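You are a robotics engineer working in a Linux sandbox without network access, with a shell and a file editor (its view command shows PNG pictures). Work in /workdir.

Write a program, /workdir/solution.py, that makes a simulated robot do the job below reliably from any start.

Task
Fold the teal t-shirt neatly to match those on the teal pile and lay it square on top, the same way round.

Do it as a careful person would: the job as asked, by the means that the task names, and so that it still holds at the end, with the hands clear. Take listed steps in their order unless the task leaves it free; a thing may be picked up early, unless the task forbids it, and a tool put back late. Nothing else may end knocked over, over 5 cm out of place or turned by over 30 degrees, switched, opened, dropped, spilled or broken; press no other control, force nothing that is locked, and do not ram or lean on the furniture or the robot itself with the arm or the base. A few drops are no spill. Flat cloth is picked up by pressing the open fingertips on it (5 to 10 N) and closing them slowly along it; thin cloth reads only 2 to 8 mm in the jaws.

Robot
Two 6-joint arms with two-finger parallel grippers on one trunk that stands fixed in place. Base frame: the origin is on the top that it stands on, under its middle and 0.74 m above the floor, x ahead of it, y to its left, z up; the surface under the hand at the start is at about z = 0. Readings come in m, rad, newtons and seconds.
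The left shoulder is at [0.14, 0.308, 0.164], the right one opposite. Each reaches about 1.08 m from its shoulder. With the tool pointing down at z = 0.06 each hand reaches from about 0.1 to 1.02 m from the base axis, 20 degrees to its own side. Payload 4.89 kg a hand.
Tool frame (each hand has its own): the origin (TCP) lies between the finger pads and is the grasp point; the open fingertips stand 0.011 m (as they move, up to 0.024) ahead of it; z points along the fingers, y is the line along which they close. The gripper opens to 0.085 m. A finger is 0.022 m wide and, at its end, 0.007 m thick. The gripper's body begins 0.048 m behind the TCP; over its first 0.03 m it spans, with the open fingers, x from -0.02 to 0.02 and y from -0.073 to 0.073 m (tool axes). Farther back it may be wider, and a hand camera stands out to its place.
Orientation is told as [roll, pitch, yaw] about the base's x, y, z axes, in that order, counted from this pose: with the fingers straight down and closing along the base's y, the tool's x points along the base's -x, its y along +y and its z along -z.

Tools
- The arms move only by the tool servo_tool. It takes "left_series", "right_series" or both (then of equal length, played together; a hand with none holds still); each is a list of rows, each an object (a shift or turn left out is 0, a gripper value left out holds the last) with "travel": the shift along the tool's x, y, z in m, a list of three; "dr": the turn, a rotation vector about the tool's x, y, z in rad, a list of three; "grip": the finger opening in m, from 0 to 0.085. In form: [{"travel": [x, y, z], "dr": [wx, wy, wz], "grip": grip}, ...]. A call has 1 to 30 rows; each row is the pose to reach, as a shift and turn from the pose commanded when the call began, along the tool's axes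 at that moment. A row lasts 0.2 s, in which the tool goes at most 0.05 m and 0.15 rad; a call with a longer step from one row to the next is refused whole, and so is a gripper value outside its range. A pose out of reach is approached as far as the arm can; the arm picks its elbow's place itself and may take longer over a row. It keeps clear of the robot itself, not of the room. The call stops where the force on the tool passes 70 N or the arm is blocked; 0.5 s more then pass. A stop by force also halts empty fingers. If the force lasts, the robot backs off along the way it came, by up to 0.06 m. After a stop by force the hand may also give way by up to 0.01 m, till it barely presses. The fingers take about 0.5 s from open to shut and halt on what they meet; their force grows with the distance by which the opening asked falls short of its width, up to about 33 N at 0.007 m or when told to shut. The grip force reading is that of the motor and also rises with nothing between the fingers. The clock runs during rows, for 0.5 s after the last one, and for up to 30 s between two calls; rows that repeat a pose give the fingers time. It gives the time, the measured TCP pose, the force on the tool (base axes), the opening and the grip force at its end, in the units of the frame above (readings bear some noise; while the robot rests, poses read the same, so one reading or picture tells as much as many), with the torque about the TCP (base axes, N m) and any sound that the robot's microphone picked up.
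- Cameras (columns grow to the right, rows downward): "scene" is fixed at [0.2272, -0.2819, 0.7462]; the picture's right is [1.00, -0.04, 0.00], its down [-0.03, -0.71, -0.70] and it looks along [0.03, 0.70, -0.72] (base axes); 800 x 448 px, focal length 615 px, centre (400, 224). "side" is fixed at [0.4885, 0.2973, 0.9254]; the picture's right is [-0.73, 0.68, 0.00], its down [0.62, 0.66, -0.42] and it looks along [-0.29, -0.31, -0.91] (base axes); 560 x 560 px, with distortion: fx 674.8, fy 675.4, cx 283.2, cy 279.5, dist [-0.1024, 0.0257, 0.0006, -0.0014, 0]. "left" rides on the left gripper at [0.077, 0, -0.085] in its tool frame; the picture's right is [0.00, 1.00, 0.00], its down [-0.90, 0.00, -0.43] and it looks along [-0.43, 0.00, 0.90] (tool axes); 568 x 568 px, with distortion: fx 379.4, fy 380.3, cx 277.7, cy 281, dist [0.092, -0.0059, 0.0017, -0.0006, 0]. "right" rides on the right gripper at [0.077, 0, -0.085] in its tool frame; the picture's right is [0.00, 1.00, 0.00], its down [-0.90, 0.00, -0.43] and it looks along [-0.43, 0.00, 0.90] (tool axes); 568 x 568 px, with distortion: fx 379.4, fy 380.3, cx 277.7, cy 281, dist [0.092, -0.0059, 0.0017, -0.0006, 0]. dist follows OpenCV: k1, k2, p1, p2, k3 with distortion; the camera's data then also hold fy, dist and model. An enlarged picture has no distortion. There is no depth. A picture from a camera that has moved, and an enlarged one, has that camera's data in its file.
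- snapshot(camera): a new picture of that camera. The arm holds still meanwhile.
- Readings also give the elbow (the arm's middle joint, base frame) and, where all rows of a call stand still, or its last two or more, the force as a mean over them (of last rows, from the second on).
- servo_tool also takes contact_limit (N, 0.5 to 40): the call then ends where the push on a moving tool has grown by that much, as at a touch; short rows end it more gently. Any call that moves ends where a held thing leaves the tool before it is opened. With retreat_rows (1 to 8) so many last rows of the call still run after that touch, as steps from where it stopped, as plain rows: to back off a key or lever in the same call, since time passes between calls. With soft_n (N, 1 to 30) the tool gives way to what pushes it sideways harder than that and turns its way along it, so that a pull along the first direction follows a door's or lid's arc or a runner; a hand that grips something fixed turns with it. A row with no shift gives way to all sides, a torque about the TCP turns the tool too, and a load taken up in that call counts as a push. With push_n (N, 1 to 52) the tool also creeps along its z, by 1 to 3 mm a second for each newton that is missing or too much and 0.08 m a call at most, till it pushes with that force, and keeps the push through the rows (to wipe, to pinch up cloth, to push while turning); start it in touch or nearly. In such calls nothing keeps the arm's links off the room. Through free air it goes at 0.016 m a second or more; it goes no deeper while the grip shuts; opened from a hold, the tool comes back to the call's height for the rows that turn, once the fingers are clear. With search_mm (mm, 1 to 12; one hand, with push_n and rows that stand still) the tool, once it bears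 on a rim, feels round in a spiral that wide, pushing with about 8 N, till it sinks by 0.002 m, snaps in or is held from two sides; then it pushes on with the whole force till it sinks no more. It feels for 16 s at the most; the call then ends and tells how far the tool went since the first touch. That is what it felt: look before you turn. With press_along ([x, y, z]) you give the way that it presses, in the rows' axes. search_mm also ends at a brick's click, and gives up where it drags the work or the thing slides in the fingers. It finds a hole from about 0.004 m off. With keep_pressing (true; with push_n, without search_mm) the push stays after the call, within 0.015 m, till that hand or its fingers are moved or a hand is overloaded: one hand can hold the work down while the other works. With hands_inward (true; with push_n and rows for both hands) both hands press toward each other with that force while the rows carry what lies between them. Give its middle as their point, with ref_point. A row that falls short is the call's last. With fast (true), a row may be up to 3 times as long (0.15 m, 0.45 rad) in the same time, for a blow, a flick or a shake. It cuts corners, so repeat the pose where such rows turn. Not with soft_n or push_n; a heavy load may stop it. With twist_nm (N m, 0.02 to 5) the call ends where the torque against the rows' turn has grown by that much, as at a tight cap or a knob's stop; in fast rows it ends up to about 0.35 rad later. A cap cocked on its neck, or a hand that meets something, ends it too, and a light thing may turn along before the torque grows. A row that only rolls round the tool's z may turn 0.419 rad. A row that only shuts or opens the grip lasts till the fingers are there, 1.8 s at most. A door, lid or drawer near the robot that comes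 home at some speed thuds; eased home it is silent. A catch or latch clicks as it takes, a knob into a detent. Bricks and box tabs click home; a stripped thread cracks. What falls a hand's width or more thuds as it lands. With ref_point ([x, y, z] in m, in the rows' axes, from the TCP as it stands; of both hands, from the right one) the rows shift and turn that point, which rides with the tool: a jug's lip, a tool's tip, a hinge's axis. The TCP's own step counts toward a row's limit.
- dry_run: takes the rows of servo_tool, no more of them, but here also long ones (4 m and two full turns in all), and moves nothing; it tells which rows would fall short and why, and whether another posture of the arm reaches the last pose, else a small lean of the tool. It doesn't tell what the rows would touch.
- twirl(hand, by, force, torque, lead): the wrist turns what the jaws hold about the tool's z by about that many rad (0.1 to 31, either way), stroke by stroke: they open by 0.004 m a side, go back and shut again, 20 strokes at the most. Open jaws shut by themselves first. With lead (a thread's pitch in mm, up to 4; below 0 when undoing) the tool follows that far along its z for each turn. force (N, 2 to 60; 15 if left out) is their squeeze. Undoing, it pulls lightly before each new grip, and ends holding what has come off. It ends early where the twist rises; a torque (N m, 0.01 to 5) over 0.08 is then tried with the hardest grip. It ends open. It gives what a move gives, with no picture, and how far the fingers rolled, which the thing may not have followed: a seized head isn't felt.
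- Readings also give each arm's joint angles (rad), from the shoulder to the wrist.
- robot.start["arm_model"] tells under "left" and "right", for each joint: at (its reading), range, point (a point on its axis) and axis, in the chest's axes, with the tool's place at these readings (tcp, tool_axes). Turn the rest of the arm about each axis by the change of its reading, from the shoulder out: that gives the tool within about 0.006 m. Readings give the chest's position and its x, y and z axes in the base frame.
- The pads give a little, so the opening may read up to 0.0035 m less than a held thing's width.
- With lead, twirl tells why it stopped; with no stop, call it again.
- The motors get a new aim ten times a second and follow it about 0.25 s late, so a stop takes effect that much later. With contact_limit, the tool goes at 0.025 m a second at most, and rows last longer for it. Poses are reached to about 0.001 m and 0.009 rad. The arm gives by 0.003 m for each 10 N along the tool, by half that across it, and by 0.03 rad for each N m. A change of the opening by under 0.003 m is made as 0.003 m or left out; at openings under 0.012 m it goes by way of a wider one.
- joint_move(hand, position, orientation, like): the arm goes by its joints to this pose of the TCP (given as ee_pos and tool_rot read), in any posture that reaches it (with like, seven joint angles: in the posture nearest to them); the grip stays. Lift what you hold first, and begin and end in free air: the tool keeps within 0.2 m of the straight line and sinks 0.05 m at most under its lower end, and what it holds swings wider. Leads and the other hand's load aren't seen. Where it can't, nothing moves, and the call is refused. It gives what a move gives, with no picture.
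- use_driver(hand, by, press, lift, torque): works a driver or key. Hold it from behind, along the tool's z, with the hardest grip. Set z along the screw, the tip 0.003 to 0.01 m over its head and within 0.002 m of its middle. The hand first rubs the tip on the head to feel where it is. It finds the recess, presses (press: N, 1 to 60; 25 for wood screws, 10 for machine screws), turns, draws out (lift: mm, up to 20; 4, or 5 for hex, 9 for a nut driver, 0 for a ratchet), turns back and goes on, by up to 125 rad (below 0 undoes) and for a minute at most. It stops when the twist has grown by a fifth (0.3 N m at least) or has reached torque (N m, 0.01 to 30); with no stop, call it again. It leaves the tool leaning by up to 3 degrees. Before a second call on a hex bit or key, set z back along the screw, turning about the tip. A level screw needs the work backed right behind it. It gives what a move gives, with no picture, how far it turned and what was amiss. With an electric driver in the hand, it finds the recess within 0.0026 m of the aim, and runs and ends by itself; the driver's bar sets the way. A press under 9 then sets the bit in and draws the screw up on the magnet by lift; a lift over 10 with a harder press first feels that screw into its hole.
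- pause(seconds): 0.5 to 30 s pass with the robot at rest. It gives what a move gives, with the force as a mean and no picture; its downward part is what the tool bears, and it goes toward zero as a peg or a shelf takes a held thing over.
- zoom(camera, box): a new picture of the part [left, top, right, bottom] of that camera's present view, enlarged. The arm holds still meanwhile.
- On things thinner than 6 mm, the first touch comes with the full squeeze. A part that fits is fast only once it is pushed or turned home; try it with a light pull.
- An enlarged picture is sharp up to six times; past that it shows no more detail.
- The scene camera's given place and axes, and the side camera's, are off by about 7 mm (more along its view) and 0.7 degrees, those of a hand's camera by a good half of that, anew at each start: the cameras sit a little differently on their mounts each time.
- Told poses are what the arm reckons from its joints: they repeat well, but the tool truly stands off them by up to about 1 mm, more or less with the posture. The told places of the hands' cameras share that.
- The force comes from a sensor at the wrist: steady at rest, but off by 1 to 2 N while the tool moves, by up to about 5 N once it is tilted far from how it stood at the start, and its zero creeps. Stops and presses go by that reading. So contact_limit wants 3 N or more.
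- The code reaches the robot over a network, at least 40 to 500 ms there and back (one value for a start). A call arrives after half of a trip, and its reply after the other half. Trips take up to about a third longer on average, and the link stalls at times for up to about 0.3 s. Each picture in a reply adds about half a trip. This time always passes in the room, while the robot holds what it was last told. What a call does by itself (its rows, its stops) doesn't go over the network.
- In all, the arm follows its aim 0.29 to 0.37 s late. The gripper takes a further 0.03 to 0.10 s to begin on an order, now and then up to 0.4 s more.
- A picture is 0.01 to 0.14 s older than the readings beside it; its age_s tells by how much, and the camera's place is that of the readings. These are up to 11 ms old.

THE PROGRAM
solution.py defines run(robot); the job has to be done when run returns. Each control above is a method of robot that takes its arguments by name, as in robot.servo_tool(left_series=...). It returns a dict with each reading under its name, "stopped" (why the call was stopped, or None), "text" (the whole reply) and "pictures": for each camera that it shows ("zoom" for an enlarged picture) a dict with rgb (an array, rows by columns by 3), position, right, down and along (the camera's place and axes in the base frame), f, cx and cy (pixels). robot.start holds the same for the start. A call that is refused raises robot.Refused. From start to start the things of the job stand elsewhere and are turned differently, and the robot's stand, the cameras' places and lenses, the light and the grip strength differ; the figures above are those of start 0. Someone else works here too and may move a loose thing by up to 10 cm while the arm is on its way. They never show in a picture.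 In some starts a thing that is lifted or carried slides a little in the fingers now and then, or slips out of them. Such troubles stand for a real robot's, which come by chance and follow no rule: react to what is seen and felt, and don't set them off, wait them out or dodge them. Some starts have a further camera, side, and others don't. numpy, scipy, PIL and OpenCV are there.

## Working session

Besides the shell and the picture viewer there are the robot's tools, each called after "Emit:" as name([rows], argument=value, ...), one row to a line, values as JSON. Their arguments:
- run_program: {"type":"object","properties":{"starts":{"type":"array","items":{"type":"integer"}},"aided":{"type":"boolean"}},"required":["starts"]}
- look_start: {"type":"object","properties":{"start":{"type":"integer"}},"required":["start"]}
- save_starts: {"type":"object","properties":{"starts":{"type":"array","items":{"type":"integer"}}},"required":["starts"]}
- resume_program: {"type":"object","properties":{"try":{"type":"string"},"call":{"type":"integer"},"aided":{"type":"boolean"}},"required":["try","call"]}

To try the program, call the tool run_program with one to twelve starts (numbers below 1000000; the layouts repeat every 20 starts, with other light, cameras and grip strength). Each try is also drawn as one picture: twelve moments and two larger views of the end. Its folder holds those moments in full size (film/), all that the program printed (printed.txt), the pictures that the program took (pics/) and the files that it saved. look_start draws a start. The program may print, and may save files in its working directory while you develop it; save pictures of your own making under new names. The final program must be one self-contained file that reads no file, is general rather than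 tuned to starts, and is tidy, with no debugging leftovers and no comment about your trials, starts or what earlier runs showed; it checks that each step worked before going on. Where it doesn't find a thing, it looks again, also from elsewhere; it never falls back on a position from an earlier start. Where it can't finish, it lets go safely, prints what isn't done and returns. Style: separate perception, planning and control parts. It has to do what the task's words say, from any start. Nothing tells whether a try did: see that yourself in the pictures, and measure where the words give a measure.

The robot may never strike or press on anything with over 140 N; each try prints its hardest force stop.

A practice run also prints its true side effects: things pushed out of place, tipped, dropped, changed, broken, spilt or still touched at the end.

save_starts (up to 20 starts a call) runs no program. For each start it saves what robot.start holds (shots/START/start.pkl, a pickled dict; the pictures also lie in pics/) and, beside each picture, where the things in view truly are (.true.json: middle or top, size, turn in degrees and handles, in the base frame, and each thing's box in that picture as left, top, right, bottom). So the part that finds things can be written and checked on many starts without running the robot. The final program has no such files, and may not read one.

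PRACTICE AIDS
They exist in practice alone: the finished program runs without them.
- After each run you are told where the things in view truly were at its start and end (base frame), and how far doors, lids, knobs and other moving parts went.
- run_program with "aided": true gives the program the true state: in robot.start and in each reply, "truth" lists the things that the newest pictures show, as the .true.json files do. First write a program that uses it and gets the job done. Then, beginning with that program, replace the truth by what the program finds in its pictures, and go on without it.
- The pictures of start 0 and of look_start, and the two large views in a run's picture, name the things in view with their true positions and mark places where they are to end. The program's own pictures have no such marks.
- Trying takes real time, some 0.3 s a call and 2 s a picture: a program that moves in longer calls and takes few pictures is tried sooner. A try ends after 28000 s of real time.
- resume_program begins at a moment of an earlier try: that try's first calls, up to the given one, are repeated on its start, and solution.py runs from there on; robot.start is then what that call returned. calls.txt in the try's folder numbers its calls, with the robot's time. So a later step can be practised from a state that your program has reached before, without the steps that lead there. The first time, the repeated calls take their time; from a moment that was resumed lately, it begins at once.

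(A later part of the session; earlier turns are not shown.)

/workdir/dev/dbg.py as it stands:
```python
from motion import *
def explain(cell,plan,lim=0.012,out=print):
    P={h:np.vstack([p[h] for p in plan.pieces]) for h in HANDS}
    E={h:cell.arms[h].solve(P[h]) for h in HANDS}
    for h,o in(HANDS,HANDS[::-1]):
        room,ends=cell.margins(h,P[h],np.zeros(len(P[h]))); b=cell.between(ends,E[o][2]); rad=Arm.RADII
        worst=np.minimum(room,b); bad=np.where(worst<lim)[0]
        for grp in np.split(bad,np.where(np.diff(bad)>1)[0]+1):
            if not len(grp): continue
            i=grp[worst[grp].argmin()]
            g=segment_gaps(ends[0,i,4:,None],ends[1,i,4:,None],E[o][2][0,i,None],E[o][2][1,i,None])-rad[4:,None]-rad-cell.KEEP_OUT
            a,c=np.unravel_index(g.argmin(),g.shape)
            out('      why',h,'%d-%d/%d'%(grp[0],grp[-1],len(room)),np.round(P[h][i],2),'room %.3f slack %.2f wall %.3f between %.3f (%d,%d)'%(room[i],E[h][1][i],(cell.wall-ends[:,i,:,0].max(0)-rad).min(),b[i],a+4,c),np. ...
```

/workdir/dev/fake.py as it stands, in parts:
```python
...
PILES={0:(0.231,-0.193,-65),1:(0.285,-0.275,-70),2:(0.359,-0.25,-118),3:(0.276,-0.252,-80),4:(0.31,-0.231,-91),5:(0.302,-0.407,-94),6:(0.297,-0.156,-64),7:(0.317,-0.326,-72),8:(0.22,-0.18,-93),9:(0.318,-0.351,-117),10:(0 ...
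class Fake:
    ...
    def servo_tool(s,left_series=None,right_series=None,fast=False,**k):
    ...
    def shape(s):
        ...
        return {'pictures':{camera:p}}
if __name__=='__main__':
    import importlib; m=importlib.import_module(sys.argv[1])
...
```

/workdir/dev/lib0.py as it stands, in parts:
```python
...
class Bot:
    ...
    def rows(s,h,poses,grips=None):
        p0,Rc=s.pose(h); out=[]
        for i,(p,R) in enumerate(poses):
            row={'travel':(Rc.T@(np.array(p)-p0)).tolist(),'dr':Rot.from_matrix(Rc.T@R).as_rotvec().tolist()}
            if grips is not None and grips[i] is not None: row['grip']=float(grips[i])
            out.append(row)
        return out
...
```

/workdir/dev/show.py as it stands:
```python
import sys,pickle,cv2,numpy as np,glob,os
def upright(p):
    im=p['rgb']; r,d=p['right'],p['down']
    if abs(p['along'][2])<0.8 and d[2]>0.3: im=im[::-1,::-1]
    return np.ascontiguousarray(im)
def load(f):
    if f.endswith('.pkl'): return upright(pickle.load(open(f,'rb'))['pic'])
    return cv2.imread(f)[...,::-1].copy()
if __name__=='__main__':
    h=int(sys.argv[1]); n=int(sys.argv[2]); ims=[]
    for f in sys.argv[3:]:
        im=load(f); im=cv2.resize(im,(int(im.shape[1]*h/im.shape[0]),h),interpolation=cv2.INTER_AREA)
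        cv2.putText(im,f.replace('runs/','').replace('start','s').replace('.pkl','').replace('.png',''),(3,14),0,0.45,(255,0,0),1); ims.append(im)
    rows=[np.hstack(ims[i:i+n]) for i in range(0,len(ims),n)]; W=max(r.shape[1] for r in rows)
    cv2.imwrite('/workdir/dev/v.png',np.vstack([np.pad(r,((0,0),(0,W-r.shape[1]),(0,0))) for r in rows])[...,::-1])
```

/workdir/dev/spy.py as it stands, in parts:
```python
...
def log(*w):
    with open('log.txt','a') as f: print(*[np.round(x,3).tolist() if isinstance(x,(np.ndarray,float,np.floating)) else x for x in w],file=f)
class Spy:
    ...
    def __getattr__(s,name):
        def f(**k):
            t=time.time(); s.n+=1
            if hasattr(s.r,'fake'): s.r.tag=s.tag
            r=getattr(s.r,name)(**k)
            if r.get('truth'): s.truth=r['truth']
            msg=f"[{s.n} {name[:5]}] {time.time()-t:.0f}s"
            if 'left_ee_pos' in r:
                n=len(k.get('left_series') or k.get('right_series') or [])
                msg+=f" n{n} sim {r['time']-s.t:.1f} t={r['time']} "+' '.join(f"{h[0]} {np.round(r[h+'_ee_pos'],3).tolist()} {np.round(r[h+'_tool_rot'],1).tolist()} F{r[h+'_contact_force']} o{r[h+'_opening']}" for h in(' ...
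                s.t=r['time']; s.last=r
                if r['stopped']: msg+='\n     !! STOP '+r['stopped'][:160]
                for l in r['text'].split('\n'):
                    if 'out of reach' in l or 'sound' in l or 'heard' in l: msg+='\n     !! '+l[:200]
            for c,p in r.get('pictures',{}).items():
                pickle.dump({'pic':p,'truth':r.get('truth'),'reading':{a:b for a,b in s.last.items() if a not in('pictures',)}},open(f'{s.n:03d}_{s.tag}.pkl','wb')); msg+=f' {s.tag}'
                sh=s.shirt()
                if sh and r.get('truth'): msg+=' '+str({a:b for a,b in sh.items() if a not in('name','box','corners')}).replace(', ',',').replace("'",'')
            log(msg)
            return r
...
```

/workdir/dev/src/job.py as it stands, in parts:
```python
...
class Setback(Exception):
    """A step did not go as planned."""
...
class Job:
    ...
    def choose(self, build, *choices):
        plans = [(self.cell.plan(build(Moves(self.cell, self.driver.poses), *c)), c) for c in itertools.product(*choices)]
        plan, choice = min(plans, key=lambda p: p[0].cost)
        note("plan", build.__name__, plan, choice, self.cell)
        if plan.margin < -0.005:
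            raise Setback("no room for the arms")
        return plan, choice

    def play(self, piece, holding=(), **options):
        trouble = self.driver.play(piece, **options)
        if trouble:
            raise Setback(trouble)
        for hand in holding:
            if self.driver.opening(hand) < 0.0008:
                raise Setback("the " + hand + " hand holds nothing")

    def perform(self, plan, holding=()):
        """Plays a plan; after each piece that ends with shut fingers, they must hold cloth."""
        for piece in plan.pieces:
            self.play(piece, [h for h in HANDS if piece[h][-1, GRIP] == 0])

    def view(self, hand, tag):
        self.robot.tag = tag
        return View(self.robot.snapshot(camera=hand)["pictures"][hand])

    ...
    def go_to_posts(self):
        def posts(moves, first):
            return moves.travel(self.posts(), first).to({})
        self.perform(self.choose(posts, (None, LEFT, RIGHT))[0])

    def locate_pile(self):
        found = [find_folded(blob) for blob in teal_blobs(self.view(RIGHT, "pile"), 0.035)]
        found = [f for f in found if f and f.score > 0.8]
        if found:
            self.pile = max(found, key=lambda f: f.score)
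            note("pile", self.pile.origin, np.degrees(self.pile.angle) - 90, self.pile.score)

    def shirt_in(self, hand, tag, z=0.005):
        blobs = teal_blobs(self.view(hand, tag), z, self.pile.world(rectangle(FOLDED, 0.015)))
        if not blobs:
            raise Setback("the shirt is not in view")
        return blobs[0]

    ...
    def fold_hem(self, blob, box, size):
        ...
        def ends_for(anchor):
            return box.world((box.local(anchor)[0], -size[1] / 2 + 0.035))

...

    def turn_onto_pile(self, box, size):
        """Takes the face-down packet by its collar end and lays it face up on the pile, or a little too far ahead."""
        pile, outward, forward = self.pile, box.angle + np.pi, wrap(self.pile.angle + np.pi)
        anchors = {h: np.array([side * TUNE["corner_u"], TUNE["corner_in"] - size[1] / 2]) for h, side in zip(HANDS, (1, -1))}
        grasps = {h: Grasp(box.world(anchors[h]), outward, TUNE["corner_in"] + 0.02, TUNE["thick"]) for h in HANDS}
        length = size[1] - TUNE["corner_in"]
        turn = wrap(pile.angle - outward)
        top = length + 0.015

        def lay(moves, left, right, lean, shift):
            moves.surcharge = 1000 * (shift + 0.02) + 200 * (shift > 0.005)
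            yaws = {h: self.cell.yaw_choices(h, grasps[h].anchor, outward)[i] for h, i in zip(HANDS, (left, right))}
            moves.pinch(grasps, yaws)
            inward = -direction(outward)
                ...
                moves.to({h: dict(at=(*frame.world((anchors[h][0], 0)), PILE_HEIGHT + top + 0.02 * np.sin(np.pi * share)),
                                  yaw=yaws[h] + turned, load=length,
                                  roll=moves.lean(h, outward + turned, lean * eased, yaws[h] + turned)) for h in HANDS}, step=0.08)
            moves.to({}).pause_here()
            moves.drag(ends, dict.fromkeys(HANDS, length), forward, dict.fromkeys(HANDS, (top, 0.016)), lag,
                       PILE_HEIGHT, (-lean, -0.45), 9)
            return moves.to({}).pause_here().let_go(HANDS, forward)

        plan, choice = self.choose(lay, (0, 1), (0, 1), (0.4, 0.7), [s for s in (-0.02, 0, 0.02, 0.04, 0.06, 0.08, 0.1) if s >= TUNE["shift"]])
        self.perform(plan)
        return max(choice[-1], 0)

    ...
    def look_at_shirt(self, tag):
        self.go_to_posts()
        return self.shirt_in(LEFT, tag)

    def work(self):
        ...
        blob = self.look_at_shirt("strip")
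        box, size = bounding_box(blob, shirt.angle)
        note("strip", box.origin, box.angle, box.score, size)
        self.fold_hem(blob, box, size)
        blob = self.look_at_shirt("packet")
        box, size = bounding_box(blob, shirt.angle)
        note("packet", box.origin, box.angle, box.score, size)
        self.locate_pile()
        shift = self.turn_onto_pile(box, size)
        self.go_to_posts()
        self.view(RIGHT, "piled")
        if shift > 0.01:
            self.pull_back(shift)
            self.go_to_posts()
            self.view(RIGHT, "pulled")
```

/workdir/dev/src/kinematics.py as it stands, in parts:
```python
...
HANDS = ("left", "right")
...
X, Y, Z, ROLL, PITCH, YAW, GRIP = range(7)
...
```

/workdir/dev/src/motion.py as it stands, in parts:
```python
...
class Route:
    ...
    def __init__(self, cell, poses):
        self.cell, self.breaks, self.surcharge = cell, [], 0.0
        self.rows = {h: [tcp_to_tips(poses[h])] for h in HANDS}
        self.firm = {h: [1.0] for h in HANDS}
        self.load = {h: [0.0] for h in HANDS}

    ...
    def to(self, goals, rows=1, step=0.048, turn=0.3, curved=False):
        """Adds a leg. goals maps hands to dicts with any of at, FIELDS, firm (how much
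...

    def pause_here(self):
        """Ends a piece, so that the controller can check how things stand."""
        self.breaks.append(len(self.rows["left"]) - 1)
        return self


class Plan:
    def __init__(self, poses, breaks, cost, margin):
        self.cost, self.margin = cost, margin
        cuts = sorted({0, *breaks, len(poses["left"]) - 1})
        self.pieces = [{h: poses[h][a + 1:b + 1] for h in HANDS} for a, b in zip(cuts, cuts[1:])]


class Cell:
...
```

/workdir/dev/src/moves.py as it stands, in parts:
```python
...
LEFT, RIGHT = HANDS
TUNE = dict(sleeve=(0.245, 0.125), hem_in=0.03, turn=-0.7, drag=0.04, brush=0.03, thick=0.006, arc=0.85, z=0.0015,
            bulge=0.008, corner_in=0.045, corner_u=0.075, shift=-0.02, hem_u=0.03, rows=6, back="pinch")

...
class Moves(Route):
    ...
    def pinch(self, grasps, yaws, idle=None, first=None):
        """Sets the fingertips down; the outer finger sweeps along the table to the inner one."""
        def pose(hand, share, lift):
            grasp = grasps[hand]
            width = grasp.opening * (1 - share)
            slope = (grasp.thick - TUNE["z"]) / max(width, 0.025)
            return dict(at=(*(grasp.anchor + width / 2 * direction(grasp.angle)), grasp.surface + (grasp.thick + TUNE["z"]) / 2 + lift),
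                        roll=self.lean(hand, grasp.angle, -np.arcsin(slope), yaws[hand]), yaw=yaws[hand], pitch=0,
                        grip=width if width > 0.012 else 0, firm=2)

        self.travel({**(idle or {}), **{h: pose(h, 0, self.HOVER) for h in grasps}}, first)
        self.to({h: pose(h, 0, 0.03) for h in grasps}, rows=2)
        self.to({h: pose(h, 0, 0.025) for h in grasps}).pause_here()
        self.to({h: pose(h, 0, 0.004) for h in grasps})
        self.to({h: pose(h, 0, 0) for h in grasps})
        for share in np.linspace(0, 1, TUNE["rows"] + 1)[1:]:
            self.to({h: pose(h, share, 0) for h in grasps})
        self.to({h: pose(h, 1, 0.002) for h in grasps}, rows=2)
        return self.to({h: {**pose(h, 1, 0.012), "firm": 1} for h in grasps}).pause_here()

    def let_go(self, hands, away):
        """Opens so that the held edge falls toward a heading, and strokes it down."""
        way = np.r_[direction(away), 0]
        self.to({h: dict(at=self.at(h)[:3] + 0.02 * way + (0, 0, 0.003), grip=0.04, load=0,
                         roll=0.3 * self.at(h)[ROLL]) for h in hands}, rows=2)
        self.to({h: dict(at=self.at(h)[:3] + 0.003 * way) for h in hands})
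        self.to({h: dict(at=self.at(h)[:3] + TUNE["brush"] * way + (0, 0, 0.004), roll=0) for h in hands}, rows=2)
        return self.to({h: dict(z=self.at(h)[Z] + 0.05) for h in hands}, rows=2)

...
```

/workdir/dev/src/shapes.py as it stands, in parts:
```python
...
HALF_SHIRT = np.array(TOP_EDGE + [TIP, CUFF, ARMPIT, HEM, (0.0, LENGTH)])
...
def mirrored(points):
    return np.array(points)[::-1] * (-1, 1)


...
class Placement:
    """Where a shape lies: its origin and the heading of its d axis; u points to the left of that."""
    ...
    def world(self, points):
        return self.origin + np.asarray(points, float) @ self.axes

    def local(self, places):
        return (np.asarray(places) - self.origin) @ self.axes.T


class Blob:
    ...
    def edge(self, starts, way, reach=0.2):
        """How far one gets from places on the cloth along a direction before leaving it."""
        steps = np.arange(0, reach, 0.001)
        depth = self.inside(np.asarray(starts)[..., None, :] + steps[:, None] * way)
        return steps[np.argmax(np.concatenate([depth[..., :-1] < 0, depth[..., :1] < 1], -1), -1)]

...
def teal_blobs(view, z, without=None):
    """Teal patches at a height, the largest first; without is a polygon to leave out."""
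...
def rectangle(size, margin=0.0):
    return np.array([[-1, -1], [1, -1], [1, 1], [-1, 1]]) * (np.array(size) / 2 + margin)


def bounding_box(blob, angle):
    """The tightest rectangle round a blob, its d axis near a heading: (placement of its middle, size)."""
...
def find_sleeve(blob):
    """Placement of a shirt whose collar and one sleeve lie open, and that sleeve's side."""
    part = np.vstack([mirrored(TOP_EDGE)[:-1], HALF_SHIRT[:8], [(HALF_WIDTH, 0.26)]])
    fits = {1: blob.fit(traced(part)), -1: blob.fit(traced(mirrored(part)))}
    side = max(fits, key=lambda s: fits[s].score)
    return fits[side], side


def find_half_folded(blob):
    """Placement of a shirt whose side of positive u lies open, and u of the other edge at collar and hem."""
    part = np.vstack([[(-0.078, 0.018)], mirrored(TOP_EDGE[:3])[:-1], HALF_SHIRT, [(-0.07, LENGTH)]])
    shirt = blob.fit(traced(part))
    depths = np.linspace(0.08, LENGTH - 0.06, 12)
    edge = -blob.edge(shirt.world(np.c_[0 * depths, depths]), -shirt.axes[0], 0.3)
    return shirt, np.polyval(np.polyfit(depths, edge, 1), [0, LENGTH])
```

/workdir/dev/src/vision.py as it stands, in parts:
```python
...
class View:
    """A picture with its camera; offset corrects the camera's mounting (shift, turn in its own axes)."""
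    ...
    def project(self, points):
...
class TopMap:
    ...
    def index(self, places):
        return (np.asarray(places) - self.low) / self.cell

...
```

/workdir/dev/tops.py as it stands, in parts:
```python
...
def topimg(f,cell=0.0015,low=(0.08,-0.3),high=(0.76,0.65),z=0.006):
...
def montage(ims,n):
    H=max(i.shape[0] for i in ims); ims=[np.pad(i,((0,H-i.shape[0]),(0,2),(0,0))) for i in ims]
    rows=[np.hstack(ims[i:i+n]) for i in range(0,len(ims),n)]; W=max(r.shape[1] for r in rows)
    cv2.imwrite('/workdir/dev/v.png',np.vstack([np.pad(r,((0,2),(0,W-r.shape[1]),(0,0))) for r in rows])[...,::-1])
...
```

```bash
cd /workdir/dev; sed -i "s/hasattr(s.r,'fake')/getattr(s.r,'fake',None) is True/" spy.py; python - <<'E'
m=open('src/motion.py').read()
m=m.replace('''    def pause_here(self):
        """Ends a piece, so that the controller can check how things stand."""
        self.breaks.append(len(self.rows["left"]) - 1)
''','''    def pause_here(self, **options):
        """Ends a piece, which is to be played with these options of servo_tool."""
        self.breaks[len(self.rows["left"]) - 1] = options
''').replace("cell, [], 0.0","cell, {}, 0.0")
m=m.replace('''for a, b in zip(cuts, cuts[1:])]
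''','''for a, b in zip(cuts, cuts[1:])]
        self.options = [breaks.get(b, {}) for b in cuts[1:]]
''')
open('src/motion.py','w').write(m)
m=open('src/moves.py').read()
a=m.index('        self.to({h: pose(h, 0, 0.004) for h in grasps})'); b=m.index('    def let_go')
m=m[:a]+'''        push = dict(push_n=TUNE["push"]) if TUNE["push"] else {}
        spy = TUNE["spy"]
        self.to({h: pose(h, 0, 0.004) for h in grasps})
        if push:
            self.pause_here()
        self.to({h: pose(h, 0, 0) for h in grasps}, rows=4 if push else 1)
        if spy:
            self.pause_here(**push)
        for share in np.linspace(0, 1, TUNE["rows"] + 1)[1:]:
            self.to({h: pose(h, share, 0) for h in grasps})
            if spy and abs(share - 0.5) < 0.01:
                self.pause_here(**push)
        if push:
            self.to({h: pose(h, 1, 0.0002) for h in grasps}).pause_here(**push)
        self.to({h: pose(h, 1, 0.002) for h in grasps}, rows=2)
        return self.to({h: {**pose(h, 1, 0.03 if spy else 0.012), "firm": 1} for h in grasps}).pause_here()

'''+m[b:]
m=m.replace('back="pinch")','back="pinch", push=0, spy=False, hem_short=0.06)')
open('src/moves.py','w').write(m)
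j=open('src/job.py').read()
j=j.replace('''        for piece in plan.pieces:
            self.play(piece, [h for h in HANDS if piece[h][-1, GRIP] == 0])
''','''        for piece, options in zip(plan.pieces, plan.options):
            self.play(piece, [h for h in HANDS if piece[h][-1, GRIP] == 0 and not options], **options)
            note("piece")
''')
j=j.replace('-size[1] / 2 + 0.035))','-size[1] / 2 + TUNE["hem_short"]))')
j=j.replace('''def turn_onto_pile(self, box, size):''','''def turn_onto_pile(self, blob, box, size):''').replace('self.turn_onto_pile(box, size)','self.turn_onto_pile(blob, box, size)')
j=j.replace('''        anchors = {h: np.array([side * TUNE["corner_u"], TUNE["corner_in"] - size[1] / 2]) for h, side in zip(HANDS, (1, -1))}
''','''        edge = np.mean([blob.edge(box.world((side * TUNE["corner_u"], 0)), -box.axes[1]) for side in (1, -1)])
        anchors = {h: np.array([side * TUNE["corner_u"], TUNE["corner_in"] - edge]) for h, side in zip(HANDS, (1, -1))}
''').replace('''        length = size[1] - TUNE["corner_in"]''','''        length = size[1] / 2 - anchors[LEFT][1]''').replace('TUNE["corner_in"] + 0.02, TUNE["thick"]','TUNE["corner_in"] + 0.018, TUNE["thick"]')
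j=j.replace('''        plan, choice = self.choose(lay, (0, 1), (0, 1), (0.4, 0.7), [s for s in (-0.02, 0, 0.02, 0.04, 0.06, 0.08, 0.1) if s >= TUNE["shift"]])
''','''        for shift in [s for s in (-0.02, 0, 0.02, 0.04, 0.06, 0.08, 0.1) if s >= TUNE["shift"]]:
            try:
                plan, choice = self.choose(lay, (0, 1), (0, 1), (0.4, 0.7), [shift])
            except Setback:
                continue
            if plan.margin > 0.004:
                break
        else:
            raise Setback("no room over the pile")
''')
open('src/job.py','w').write(j)
E
cat > common.py <<'E'
"""dev scaffolding: logging notes, resumed jobs"""
import sys,time,traceback,pickle,os,fcntl
sys.path[:0]=['/workdir/dev','/workdir/dev/src']
import job,moves,numpy as np
from job import *
from spy import Spy,log
from dbg import explain
BASE=dict(moves.TUNE); J=[None]
def note(*w):
    if w[0]=='plan':
        _,name,plan,choice,cell=w
        log('  plan',name,'cost %.0f margin %.3f'%(plan.cost,plan.margin),[c if not isinstance(c,(float,np.floating)) else round(float(c),2) for c in choice if not isinstance(c,dict)],'cpu %.1f'%time.process_time())
        if plan.margin<0.003: explain(cell,plan,0.003,log)
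    elif w[0]=='piece':
        if moves.TUNE['spy']:
            for h in HANDS: J[0].view(h,'spy'+h[0])
    else: log('  #',*w)
job.note=note
def counter():
    with open('/tmp/counter','a+') as f:
        fcntl.flock(f,fcntl.LOCK_EX); f.seek(0); n=len(f.read()); f.write('x'); return n
def begin(robot,var,resumed=False):
    s=Spy(robot); v=var(s.k) if callable(var) else var.get(s.k,{}); moves.TUNE.update(BASE); moves.TUNE.update(v); log('start',s.k,v,time.strftime('%H:%M:%S'))
    if resumed:
        st=pickle.load(open(f'/workdir/shots/{s.k%20}/start.pkl','rb')); s.start={**st,**{a:b for a,b in robot.start.items() if a!='pictures'}}
    j=J[0]=job.Job(s)
    if getattr(robot,'fake',None) is True: robot.job=j
    log('wall',j.wall,'left',j.left_edge); return j,s
def guarded(j,f):
    try: f(); log('DONE')
    except job.Setback as e:
        log('SETBACK',e); print('setback',e)
        for h in job.HANDS: j.view(h,'fail')
    except Exception: log(traceback.format_exc()); print('crash')
E
cat > exp5.py <<'E'
from common import *
VAR={0:dict(z=-0.0005,thick=0.002,corner_in=0.055,corner_u=0.07),18:dict(push=8,z=0.0,thick=0.002,corner_in=0.055,corner_u=0.07),12:dict(z=-0.0005,thick=0.005,corner_in=0.04,corner_u=0.07)}
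def run(robot):
    j,s=begin(robot,VAR,True)
    def f():
        j.locate_pile(); j.middle=0.14
        blob=j.shirt_in(LEFT,'strip'); box,size=bounding_box(blob,np.pi/2); note('strip',box.origin,box.angle,box.score,size)
        j.fold_hem(blob,box,size); blob=j.look_at_shirt('packet'); box,size=bounding_box(blob,np.pi/2); note('packet',box.origin,box.angle,box.score,size)
        moves.TUNE['spy']=True
        j.turn_onto_pile(blob,box,size); moves.TUNE['spy']=False
        j.go_to_posts(); j.view(RIGHT,'piled')
    guarded(j,f)
E
sed -i 's/exp4/exp5/' ../solution.py; sed -i 's/if t.startswith(.heap.) or not s.job.pile:/if t.startswith("heap") or not s.job.pile or t.startswith("spy"):/' fake.py
python - <<'E'
import sys; sys.path.insert(0,'/workdir/dev')
import fake,exp5,os,common
o=common.Job.locate_pile
def lp(s): s.go_to_posts(); o(s)
common.Job.locate_pile=lp
for k in (0,18,12):
    os.system(f'rm -rf /tmp/f_start{k}'); os.makedirs(f'/tmp/f_start{k}'); os.chdir(f'/tmp/f_start{k}'); exp5.run(fake.Fake(k)); os.system('grep -v "^\\[" log.txt | cut -c1-150')
E
```

```text
start 0 {'z': -0.0005, 'thick': 0.002, 'corner_in': 0.055, 'corner_u': 0.07} 20:46:51
wall 0.68 left 0.638
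  plan posts cost 3 margin 0.061 [None] cpu 0.9
  # pile [0.231, -0.193] -244.983 0.981
  # strip [0.506, 0.15] 1.571 1.001 [0.208, 0.468]
  plan fold cost 99 margin 0.011 [0, 0, 0.45] cpu 3.5
  plan posts cost 6 margin 0.031 [None] cpu 3.6
  # packet [0.506, 0.035] 1.571 0.995 [0.208, 0.238]
  plan lay cost 81 margin 0.011 [1, 1, 0.7, -0.02] cpu 4.9
  plan posts cost 3 margin 0.053 [None] cpu 5.0
DONE
start 18 {'push': 8, 'z': 0.0, 'thick': 0.002, 'corner_in': 0.055, 'corner_u': 0.07} 20:46:56
wall 0.734 left 0.506
  plan posts cost 4 margin 0.041 [None] cpu 5.2
  # pile [0.422, -0.403] -242.103 0.977
  # strip [0.515, 0.115] 1.571 0.996 [0.206, 0.47]
  plan fold cost 27 margin 0.023 [0, 0, 0.45] cpu 8.1
  plan posts cost 5 margin 0.027 [None] cpu 8.2
  # packet [0.515, -0.0] 1.571 0.991 [0.206, 0.24]
  plan lay cost 48 margin 0.019 [1, 1, 0.7, -0.02] cpu 9.5
  plan posts cost 5 margin 0.033 [None] cpu 9.6
DONE
start 12 {'z': -0.0005, 'thick': 0.005, 'corner_in': 0.04, 'corner_u': 0.07} 20:47:01
wall 0.634 left 0.486
  plan posts cost 3 margin 0.072 [None] cpu 9.8
  # pile [0.34, -0.42] 85.236 0.979
  # strip [0.46, 0.115] 1.571 0.997 [0.208, 0.47]
  plan fold cost 110 margin 0.006 [0, 0, 0.45] cpu 12.5
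  plan posts cost 4 margin 0.022 [None] cpu 12.6
  # packet [0.46, 0.0] 1.571 0.989 [0.208, 0.24]
  plan lay cost 153 margin -0.002 [1, 1, 0.7, -0.02] cpu 13.9
      why left 40-41/59 [0.22, -0.34, 0.27, -0.7, -0.2, -1.65, 0.0] room 0.082 slack 0.55 wall 0.137 between 0.002 (10,10) [0.99, 0.79, 0.71, 1.15, 0.
      why right 40-41/59 [0.21, -0.48, 0.27, -0.7, 0.2, -1.65, 0.0] room 0.104 slack 0.70 wall 0.218 between 0.002 (10,10) [-0.79, -0.43, 2.09, 1.0, 1
  plan lay cost 123 margin 0.010 [1, 1, 0.7, 0] cpu 15.0
  plan posts cost 4 margin 0.075 [None] cpu 15.2
DONE
```

Emit:
resume_program(try="005_start0", call=27, aided=true)

```text
start 0: the program ran to its end; ended at 130 s after 31 calls; force stops 0; side effects: none; picture: runs/006_start0/film.png
truly, at the start (base frame, m): teal t-shirt middle [0.268, 0.213, 0.026], its own corners (two of the hem, then the upper outer ends) [[0.223, 0.173, 0.006], [0.233, 0.226, 0.002], [0.288, 0.184, 0.001], [0.22, 0.351, 0.007]], the middle of its top edge [0.294, 0.262, 0.002], 20% lying open; folded teal t-shirt middle [0.231, -0.193, 0.031], turned -65.0 degrees; folded teal t-shirt middle [0.244, -0.195, 0.01], turned -68.0 degrees
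truly, at the end (base frame, m): teal t-shirt middle [0.215, -0.209, 0.059], its own corners (two of the hem, then the upper outer ends) [[0.291, -0.103, 0.055], [0.335, -0.195, 0.05], [0.206, -0.148, 0.063], [0.231, -0.242, 0.06]], the middle of its top edge [0.309, -0.171, 0.064], 24% lying open; folded teal t-shirt middle [0.231, -0.193, 0.031], turned -65.0 degrees; folded teal t-shirt middle [0.244, -0.195, 0.01], turned -68.0 degrees
```

Emit:
resume_program(try="005_start18", call=27, aided=true)

```text
start 18: the program ran to its end; ended at 131 s after 39 calls; force stops 0; side effects: none; picture: runs/007_start18/film.png
truly, at the start (base frame, m): teal t-shirt middle [0.268, 0.044, 0.026], its own corners (two of the hem, then the upper outer ends) [[0.212, 0.023, 0.006], [0.241, 0.069, 0.002], [0.277, 0.01, 0.001], [0.273, 0.19, 0.007]], the middle of its top edge [0.31, 0.08, 0.002], 20% lying open; folded teal t-shirt middle [0.422, -0.403, 0.031], turned -62.0 degrees
truly, at the end (base frame, m): teal t-shirt middle [0.398, -0.418, 0.055], its own corners (two of the hem, then the upper outer ends) [[0.479, -0.324, 0.058], [0.497, -0.398, 0.053], [0.386, -0.352, 0.064], [0.396, -0.425, 0.046]], the middle of its top edge [0.5, -0.363, 0.057], 25% lying open; folded teal t-shirt middle [0.422, -0.403, 0.031], turned -62.0 degrees; folded teal t-shirt middle [0.435, -0.405, 0.01], turned -65.0 degrees
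```

```bash
cd /workdir; ls runs | tail -4; for r in 006_start0 007_start18; do head -1 runs/$r/log.txt; ls -l --time-style=full-iso runs/$r/log.txt | cut -c30-70; grep -v "spy\|plan" runs/$r/log.txt | sed 's/centre.*top_z/top_z/; s/own_corners.*lies/lies/' | cut -c1-200 | tail -n +3; done
```

```text
005_start7
005_start9
006_start0
007_start18
start 0 {'z': -0.0005, 'thick': 0.002, 'corner_in': 0.055, 'corner_u': 0.07} 20:55:53
 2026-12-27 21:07:51.350287658 +0000 runs
[1 snaps] 2s pile {top_z: 0.036,lies_open: 0.52,neck: [0.525,-0.073,0.002]}
  # pile [0.229, -0.198] -246.801 0.891
[2 snaps] 1s strip {top_z: 0.036,lies_open: 0.52,neck: [0.525,-0.073,0.002]}
  # strip [0.514, 0.155] 1.592 0.912 [0.215, 0.48]
[3 servo] 5s n9 sim 6.4 t=86.5 l [0.578,0.39,0.045] [-0.1,0.0,0.0] F[0.8,0.7,0.6] o0.0499 r [0.428,0.369,0.047] [-0.1,-0.4,0.0] F[0.8,0.2,-0.2] o0.0504
[4 servo] 34s n11 sim 3.1 t=89.6 l [0.579,0.367,0.036] [-0.1,0.0,0.0] F[0.6,0.6,-0.2] o0.0039 r [0.426,0.346,0.037] [-0.1,-0.4,0.0] F[0.4,-0.6,-0.1] o0.0028
[5 servo] 68s n13 sim 3.6 t=93.2 l [0.586,-0.035,0.043] [0.4,-0.1,0.0] F[0.7,0.0,1.3] o0.0039 r [0.434,-0.039,0.045] [0.4,-0.5,0.0] F[-0.2,1.8,1.2] o0.0028
[6 servo] 44s n7 sim 2.5 t=95.7 l [0.587,-0.078,0.101] [0.0,-0.1,0.0] F[1.0,0.4,-0.7] o0.0405 r [0.436,-0.081,0.103] [0.0,-0.4,0.0] F[0.7,0.5,0.2] o0.04
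[7 servo] 11s n7 sim 2.5 t=98.2 l [0.449,0.139,0.593] [-0.0,0.2,-0.0] F[0.6,-0.2,-0.2] o0.0851 r [0.372,-0.198,0.415] [-0.0,0.4,0.0] F[0.2,0.3,-0.7] o0.0851
[8 snaps] 2s packet {top_z: 0.042,lies_open: 0.27,neck: [0.527,-0.073,0.002]}
  # packet [0.516, 0.041] 1.571 0.919 [0.212, 0.246]
[9 servo] 10s n8 sim 4.5 t=102.7 l [0.441,-0.055,0.042] [0.0,-0.3,0.0] F[0.7,1.2,0.8] o0.0725 r [0.587,-0.053,0.04] [0.0,0.0,0.0] F[0.3,0.2,-0.7] o0.0731
[12 servo] 26s n2 sim 2.5 t=105.2 l [0.441,-0.055,0.022] [0.0,-0.3,0.0] F[-0.7,2.3,10.0] o0.0736 r [0.587,-0.052,0.02] [0.0,0.0,0.0] F[-1.8,2.3,9.8] o0.0747
[15 servo] 53s n3 sim 3.0 t=108.2 l [0.439,-0.038,0.028] [0.1,-0.3,0.0] F[1.4,-0.9,5.7] o0.0375 r [0.587,-0.036,0.027] [0.1,-0.0,0.0] F[0.1,0.1,8.2] o0.0361
[18 servo] 60s n6 sim 3.2 t=111.4 l [0.438,-0.02,0.056] [0.1,-0.3,0.0] F[0.7,1.4,-0.5] o0.0053 r [0.586,-0.019,0.054] [0.1,-0.0,0.0] F[-0.6,0.8,-0.8] o0.008
[21 servo] 140s n23 sim 6.7 t=118.1 l [0.075,-0.18,0.261] [-0.4,-0.4,-1.2] F[1.9,0.3,-0.4] o0.0048 r [0.134,-0.315,0.257] [-0.4,-0.0,-1.2] F[0.2,0.6,-0.6] o0.0076
[24 servo] 80s n10 sim 4.1 t=122.2 l [0.26,-0.108,0.079] [-0.5,-0.1,-1.2] F[1.3,-1.9,1.9] o0.0048 r [0.32,-0.248,0.079] [-0.5,0.5,-1.2] F[-3.7,2.7,1.1] o0.008
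[27 servo] 37s n7 sim 3.5 t=125.7 l [0.298,-0.091,0.137] [-0.0,-0.1,-1.2] F[0.6,1.2,-0.6] o0.04 r [0.36,-0.231,0.137] [-0.0,0.5,-1.2] F[-0.9,1.6,-0.7] o0.04
[30 servo] 3s n6 sim 3.4 t=129.1 l [0.448,0.14,0.593] [-0.0,0.2,0.0] F[0.4,0.0,-0.4] o0.0851 r [0.372,-0.199,0.414] [0.0,0.4,-0.0] F[-0.4,0.4,-1.4] o0.0851
[31 snaps] 2s piled {top_z: 0.095,lies_open: 0.24,neck: [0.309,-0.171,0.064]}
DONE
start 18 {'push': 8, 'z': 0.0, 'thick': 0.002, 'corner_in': 0.055, 'corner_u': 0.07} 21:19:04
 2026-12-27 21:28:08.369298728 +0000 runs
[1 snaps] 2s pile {top_z: 0.037,lies_open: 0.5,neck: [0.502,-0.099,0.002]}
  # pile [0.429, -0.405] -243.435 0.882
[2 snaps] 2s strip {top_z: 0.037,lies_open: 0.5,neck: [0.502,-0.099,0.002]}
  # strip [0.514, 0.127] 1.563 0.926 [0.206, 0.474]
[3 servo] 5s n11 sim 6.4 t=83.0 l [0.586,0.358,0.047] [-0.1,0.0,-0.0] F[0.5,0.1,-0.7] o0.05 r [0.439,0.35,0.048] [-0.1,-0.4,-0.0] F[0.2,-0.2,1.1] o0.0505
[4 servo] 4s n1 sim 1.0 t=84.0 l [0.586,0.358,0.026] [-0.1,0.0,-0.0] F[0.2,-0.1,-0.4] o0.05 r [0.439,0.35,0.027] [-0.1,-0.4,-0.0] F[0.7,-0.2,0.9] o0.0505
[5 servo] 27s n11 sim 3.1 t=87.1 l [0.586,0.335,0.027] [-0.1,0.0,-0.0] F[0.5,2.2,7.1] o0.0032 r [0.439,0.328,0.028] [-0.1,-0.4,-0.0] F[0.8,2.1,6.8] o0.0065
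[6 servo] 15s n3 sim 1.4 t=88.5 l [0.585,0.336,0.033] [-0.1,0.0,-0.0] F[0.3,-0.5,-1.0] o0.0032 r [0.437,0.325,0.035] [-0.1,-0.4,-0.0] F[0.5,0.1,-0.2] o0.0065
[7 servo] 33s n13 sim 3.5 t=92.0 l [0.583,-0.061,0.042] [0.4,0.1,-0.0] F[1.0,-0.5,-0.2] o0.0027 r [0.436,-0.061,0.043] [0.4,-0.4,-0.0] F[0.5,0.2,1.0] o0.0047
[8 servo] 15s n7 sim 2.2 t=94.2 l [0.582,-0.104,0.099] [-0.0,0.1,-0.0] F[0.1,-0.8,-0.7] o0.04 r [0.436,-0.103,0.1] [-0.0,-0.4,-0.0] F[0.3,0.2,-0.3] o0.0405
[9 servo] 3s n7 sim 2.5 t=96.7 l [0.498,0.141,0.589] [-0.0,0.1,-0.0] F[0.7,0.2,-0.2] o0.0853 r [0.491,-0.405,0.431] [-0.0,0.2,0.0] F[-0.2,-0.6,0.2] o0.0848
[10 snaps] 1s packet {top_z: 0.042,lies_open: 0.26,neck: [0.504,-0.1,0.002]}
  # packet [0.512, 0.012] 1.553 0.921 [0.205, 0.245]
[11 servo] 9s n17 sim 5.7 t=102.4 l [0.436,-0.084,0.039] [0.0,-0.1,-0.0] F[0.4,0.0,-1.1] o0.0732 r [0.585,-0.087,0.039] [-0.0,-0.3,3.1] F[0.1,-0.4,0.4] o0.0727
[14 servo] 15s n1 sim 2.1 t=104.5 l [0.436,-0.084,0.021] [0.0,-0.1,-0.0] F[-0.1,0.7,7.0] o0.074 r [0.585,-0.086,0.022] [-0.0,-0.3,3.1] F[-1.2,1.3,10.3] o0.074
[17 servo] 23s n4 sim 2.3 t=106.8 l [0.436,-0.084,0.02] [0.0,-0.1,-0.0] F[-0.8,2.0,9.6] o0.0745 r [0.585,-0.086,0.021] [-0.0,-0.3,3.1] F[-2.1,1.9,10.9] o0.0745
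[20 servo] 26s n3 sim 2.7 t=109.5 l [0.438,-0.067,0.027] [0.0,-0.1,-0.0] F[1.9,-1.3,8.2] o0.0352 r [0.586,-0.07,0.026] [-0.0,-0.2,3.1] F[0.2,-1.9,6.5] o0.0355
[23 servo] 54s n4 sim 2.3 t=111.8 l [0.438,-0.049,0.031] [0.1,-0.1,-0.0] F[1.6,-2.7,8.0] o0.0073 r [0.587,-0.052,0.031] [-0.1,-0.2,3.1] F[-0.7,-4.0,12.7] o0.0067
[26 servo] 42s n3 sim 2.2 t=114.0 l [0.437,-0.047,0.051] [0.1,-0.1,-0.0] F[1.0,0.9,-1.5] o0.0067 r [0.584,-0.05,0.051] [-0.1,-0.2,3.1] F[0.1,-0.5,-0.8] o0.0065
[29 servo] 86s n23 sim 6.4 t=120.4 l [0.282,-0.399,0.25] [-0.7,-0.1,-1.1] F[-1.7,-0.7,-3.1] o0.0065 r [0.347,-0.527,0.255] [0.7,-0.3,2.0] F[1.1,0.4,-1.0] o0.0065
[32 servo] 33s n10 sim 3.5 t=123.9 l [0.456,-0.31,0.075] [-0.5,-0.1,-1.1] F[-2.5,-1.8,2.9] o0.0067 r [0.52,-0.442,0.076] [0.5,-0.3,2.0] F[-1.0,-0.6,3.3] o0.0067
[35 servo] 23s n7 sim 3.1 t=127.0 l [0.494,-0.291,0.13] [0.0,-0.1,-1.1] F[0.3,-0.5,-1.2] o0.0408 r [0.558,-0.422,0.132] [0.0,-0.2,2.0] F[0.6,-0.6,-0.7] o0.04
[38 servo] 2s n7 sim 3.1 t=130.1 l [0.5,0.138,0.59] [-0.0,0.1,0.0] F[-0.4,-0.8,-0.6] o0.0853 r [0.487,-0.403,0.43] [-0.0,0.2,-0.0] F[-0.3,-0.5,-0.4] o0.0848
[39 snaps] 1s piled {top_z: 0.084,lies_open: 0.25,neck: [0.5,-0.363,0.057]}
DONE
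```

```bash
cd /workdir
python dev/show.py 430 4 runs/006_start0/{008_packet,016_spyl,020_spyr,031_piled}.pkl runs/007_start18/{010_packet,027_spyl,033_spyl,039_piled}.pkl
```

```text
(no output)
```

View /workdir/dev/v.png

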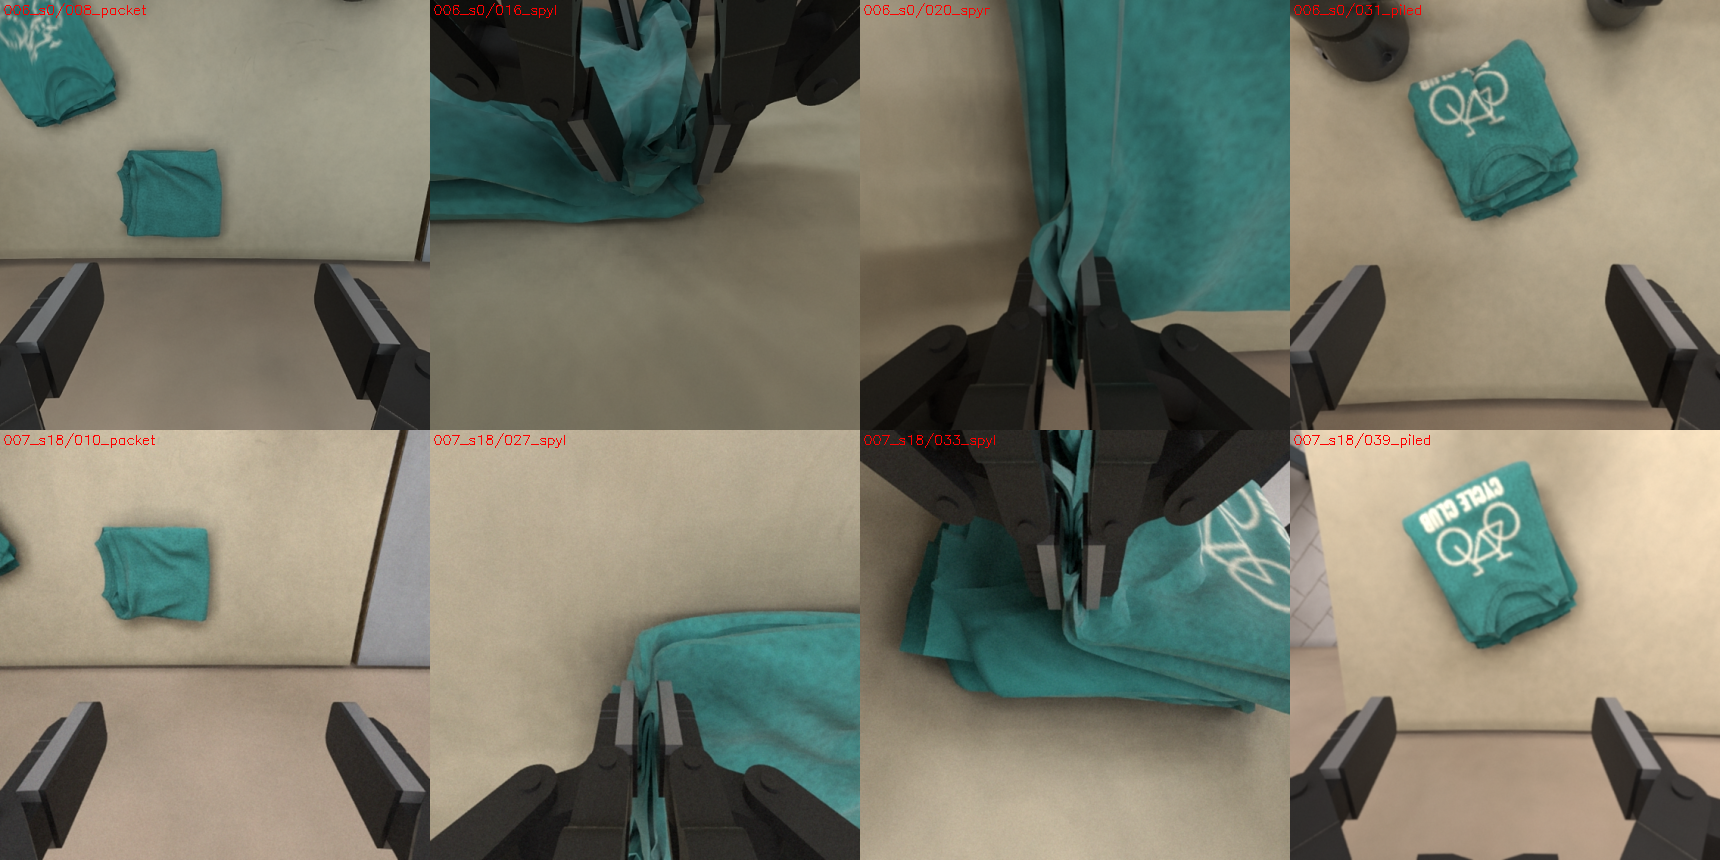

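```bash
cd /workdir; cat > dev/piled.py <<'E'
"""piled.py N files: top-down view in the true pile's frame (collar up), with its outline and +-2.5 cm"""
import sys,pickle,cv2,numpy as np,re,os
sys.path[:0]=['/workdir/dev','/workdir/dev/src']
from shapes import *
from tops import montage
from fake import PILES
PILES.update({12:(0.341,-0.41,-103),16:(0.285,-0.274,-64)})
def img(f,z=0.055,c=0.0009):
    d=pickle.load(open(f,'rb')); k=int(re.search(r'start(\d+)',f).group(1)); x,y,a=PILES[k%20]
    for t in d['truth'] or []:
        if t['name'].startswith('folded') and t['centre'][2]>0.02: x,y,a=*t['centre'][:2],t['yaw']
    P=Placement((x,y),np.radians(a-90)); u,dd=np.meshgrid(np.arange(-.16,.16,c),np.arange(-.175,.175,c))
    W=P.world(np.stack([u,dd],-1)); px=View(d['pic']).project(np.dstack([W,np.full_like(u,z)])).astype(np.float32)
    im=cv2.remap(d['pic']['rgb'],px[...,0],px[...,1],cv2.INTER_CUBIC); I=lambda p:(int((p[0]+.16)/c),int((p[1]+.175)/c))
    cv2.rectangle(im,I((-.1075,-.122)),I((.1075,.122)),(255,255,0),1)
    lab=f.replace('runs/','').replace('start','s').replace('.pkl','')
    for s in d['truth'] or []:
        if s['name']=='teal t-shirt':
            for q in s['own_corners']+[s['neck'],s['centre']]: cv2.circle(im,I(P.local(q[:2])),3,(255,0,0),1)
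            lab+=' z%.3f'%s['top_z']
    cv2.putText(im,lab,(3,14),0,0.45,(255,0,0),1); return im
if __name__=='__main__': montage([img(f) for f in sys.argv[2:]],int(sys.argv[1]))
E
python dev/piled.py 4 runs/006_start0/{001_pile,031_piled}.pkl runs/007_start18/{001_pile,039_piled}.pkl; python dev/show.py 10 1 dev/v.png 2>/dev/null; python dev/piled.py 4 runs/006_start0/{001_pile,031_piled}.pkl runs/007_start18/{001_pile,039_piled}.pkl; python - <<'E'
import cv2,numpy as np
a=cv2.imread('/workdir/dev/v.png'); b=cv2.imread('/workdir/runs/007_start18/film.png'); print(b.shape)
h=b.shape[0]; b=b[int(h*0.55):]; b=cv2.resize(b,(a.shape[1],int(b.shape[0]*a.shape[1]/b.shape[1])),interpolation=cv2.INTER_AREA)
cv2.imwrite('/workdir/dev/v.png',np.vstack([a,b]))
E
```

```text
(1000, 1280, 3)
```

View /workdir/dev/v.png

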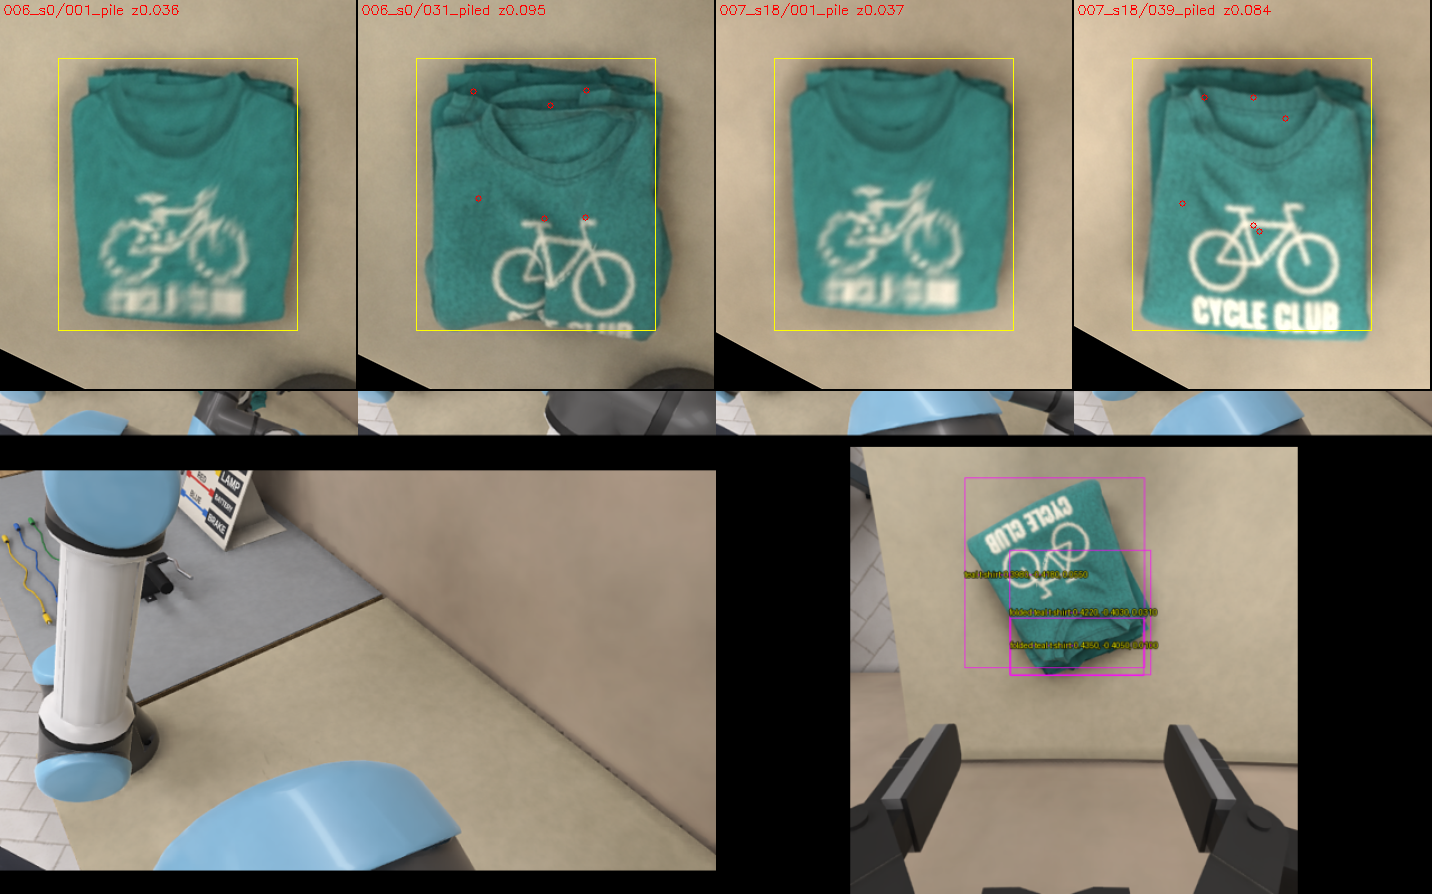

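```bash
cd /workdir; cat > dev/ov.py <<'E'
import sys,glob; sys.path[:0]=['/workdir/dev','/workdir/dev/src']
from tops import *
from shapes import *
def blob_of(f,z=0.005):
    d=pickle.load(open(f,'rb')); t=[t for t in d['truth'] if t['name']=='teal t-shirt'][0]
    return min(teal_blobs(View(d['pic']),z),key=lambda b:np.linalg.norm(b.centre-t['centre'][:2])),t
def over(f,polys,c=0.0011,lo=(0.2,-0.17),hi=(0.66,0.42)):
    im=topimg(f,c,lo,hi,0.005)
    for p,col in polys: cv2.polylines(im,[np.int32(np.c_[(hi[1]-p[:,1])/c,(hi[0]-p[:,0])/c]*16)],False,col,1,cv2.LINE_AA,4)
    return im
E
cd dev; python - <<'E'
from ov import *
ims=[]
for k,t in((0,'half'),(12,'half'),(4,'half'),(0,'diag'),(12,'diag'),(18,'diag')):
    f=glob.glob(f'../runs/005_start{k}/*_{t}.pkl')[0]; b,tr=blob_of(f)
    P=find_half_folded(b)[0] if t=='half' else find_sleeve(b)[0]
    print(k,t,P.score,np.round(P.local(np.array(tr['own_corners']+[tr['neck']])[:,:2]),3).tolist())
    ims.append(over(f,[(P.world(np.vstack([mirrored(HALF_SHIRT),HALF_SHIRT])),(255,255,255))],hi=(0.66,0.42),lo=(0.2,-0.19)))
montage(ims,3)
E
```

```text
0 half 0.5468396609091106 [[0.171, 0.449], [0.006, 0.456], [0.09, 0.116], [0.273, 0.129], [0.013, 0.008]]
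12 half 0.6425246493561261 [[0.179, 0.469], [0.007, 0.465], [0.06, 0.112], [0.293, 0.13], [0.043, 0.03]]
4 half 0.6015483485831769 [[0.17, 0.468], [0.031, 0.451], [0.055, 0.123], [0.289, 0.126], [0.024, 0.022]]
0 diag 0.887781052640277 [[0.098, 0.212], [0.162, 0.476], [0.272, 0.118], [-0.249, 0.131], [0.011, 0.012]]
12 diag 0.8952999247247042 [[0.103, 0.205], [0.166, 0.469], [0.27, 0.11], [-0.246, 0.111], [0.01, 0.007]]
18 diag 0.8415448711027572 [[0.121, 0.208], [0.173, 0.471], [0.277, 0.114], [-0.228, 0.109], [0.022, 0.004]]
```

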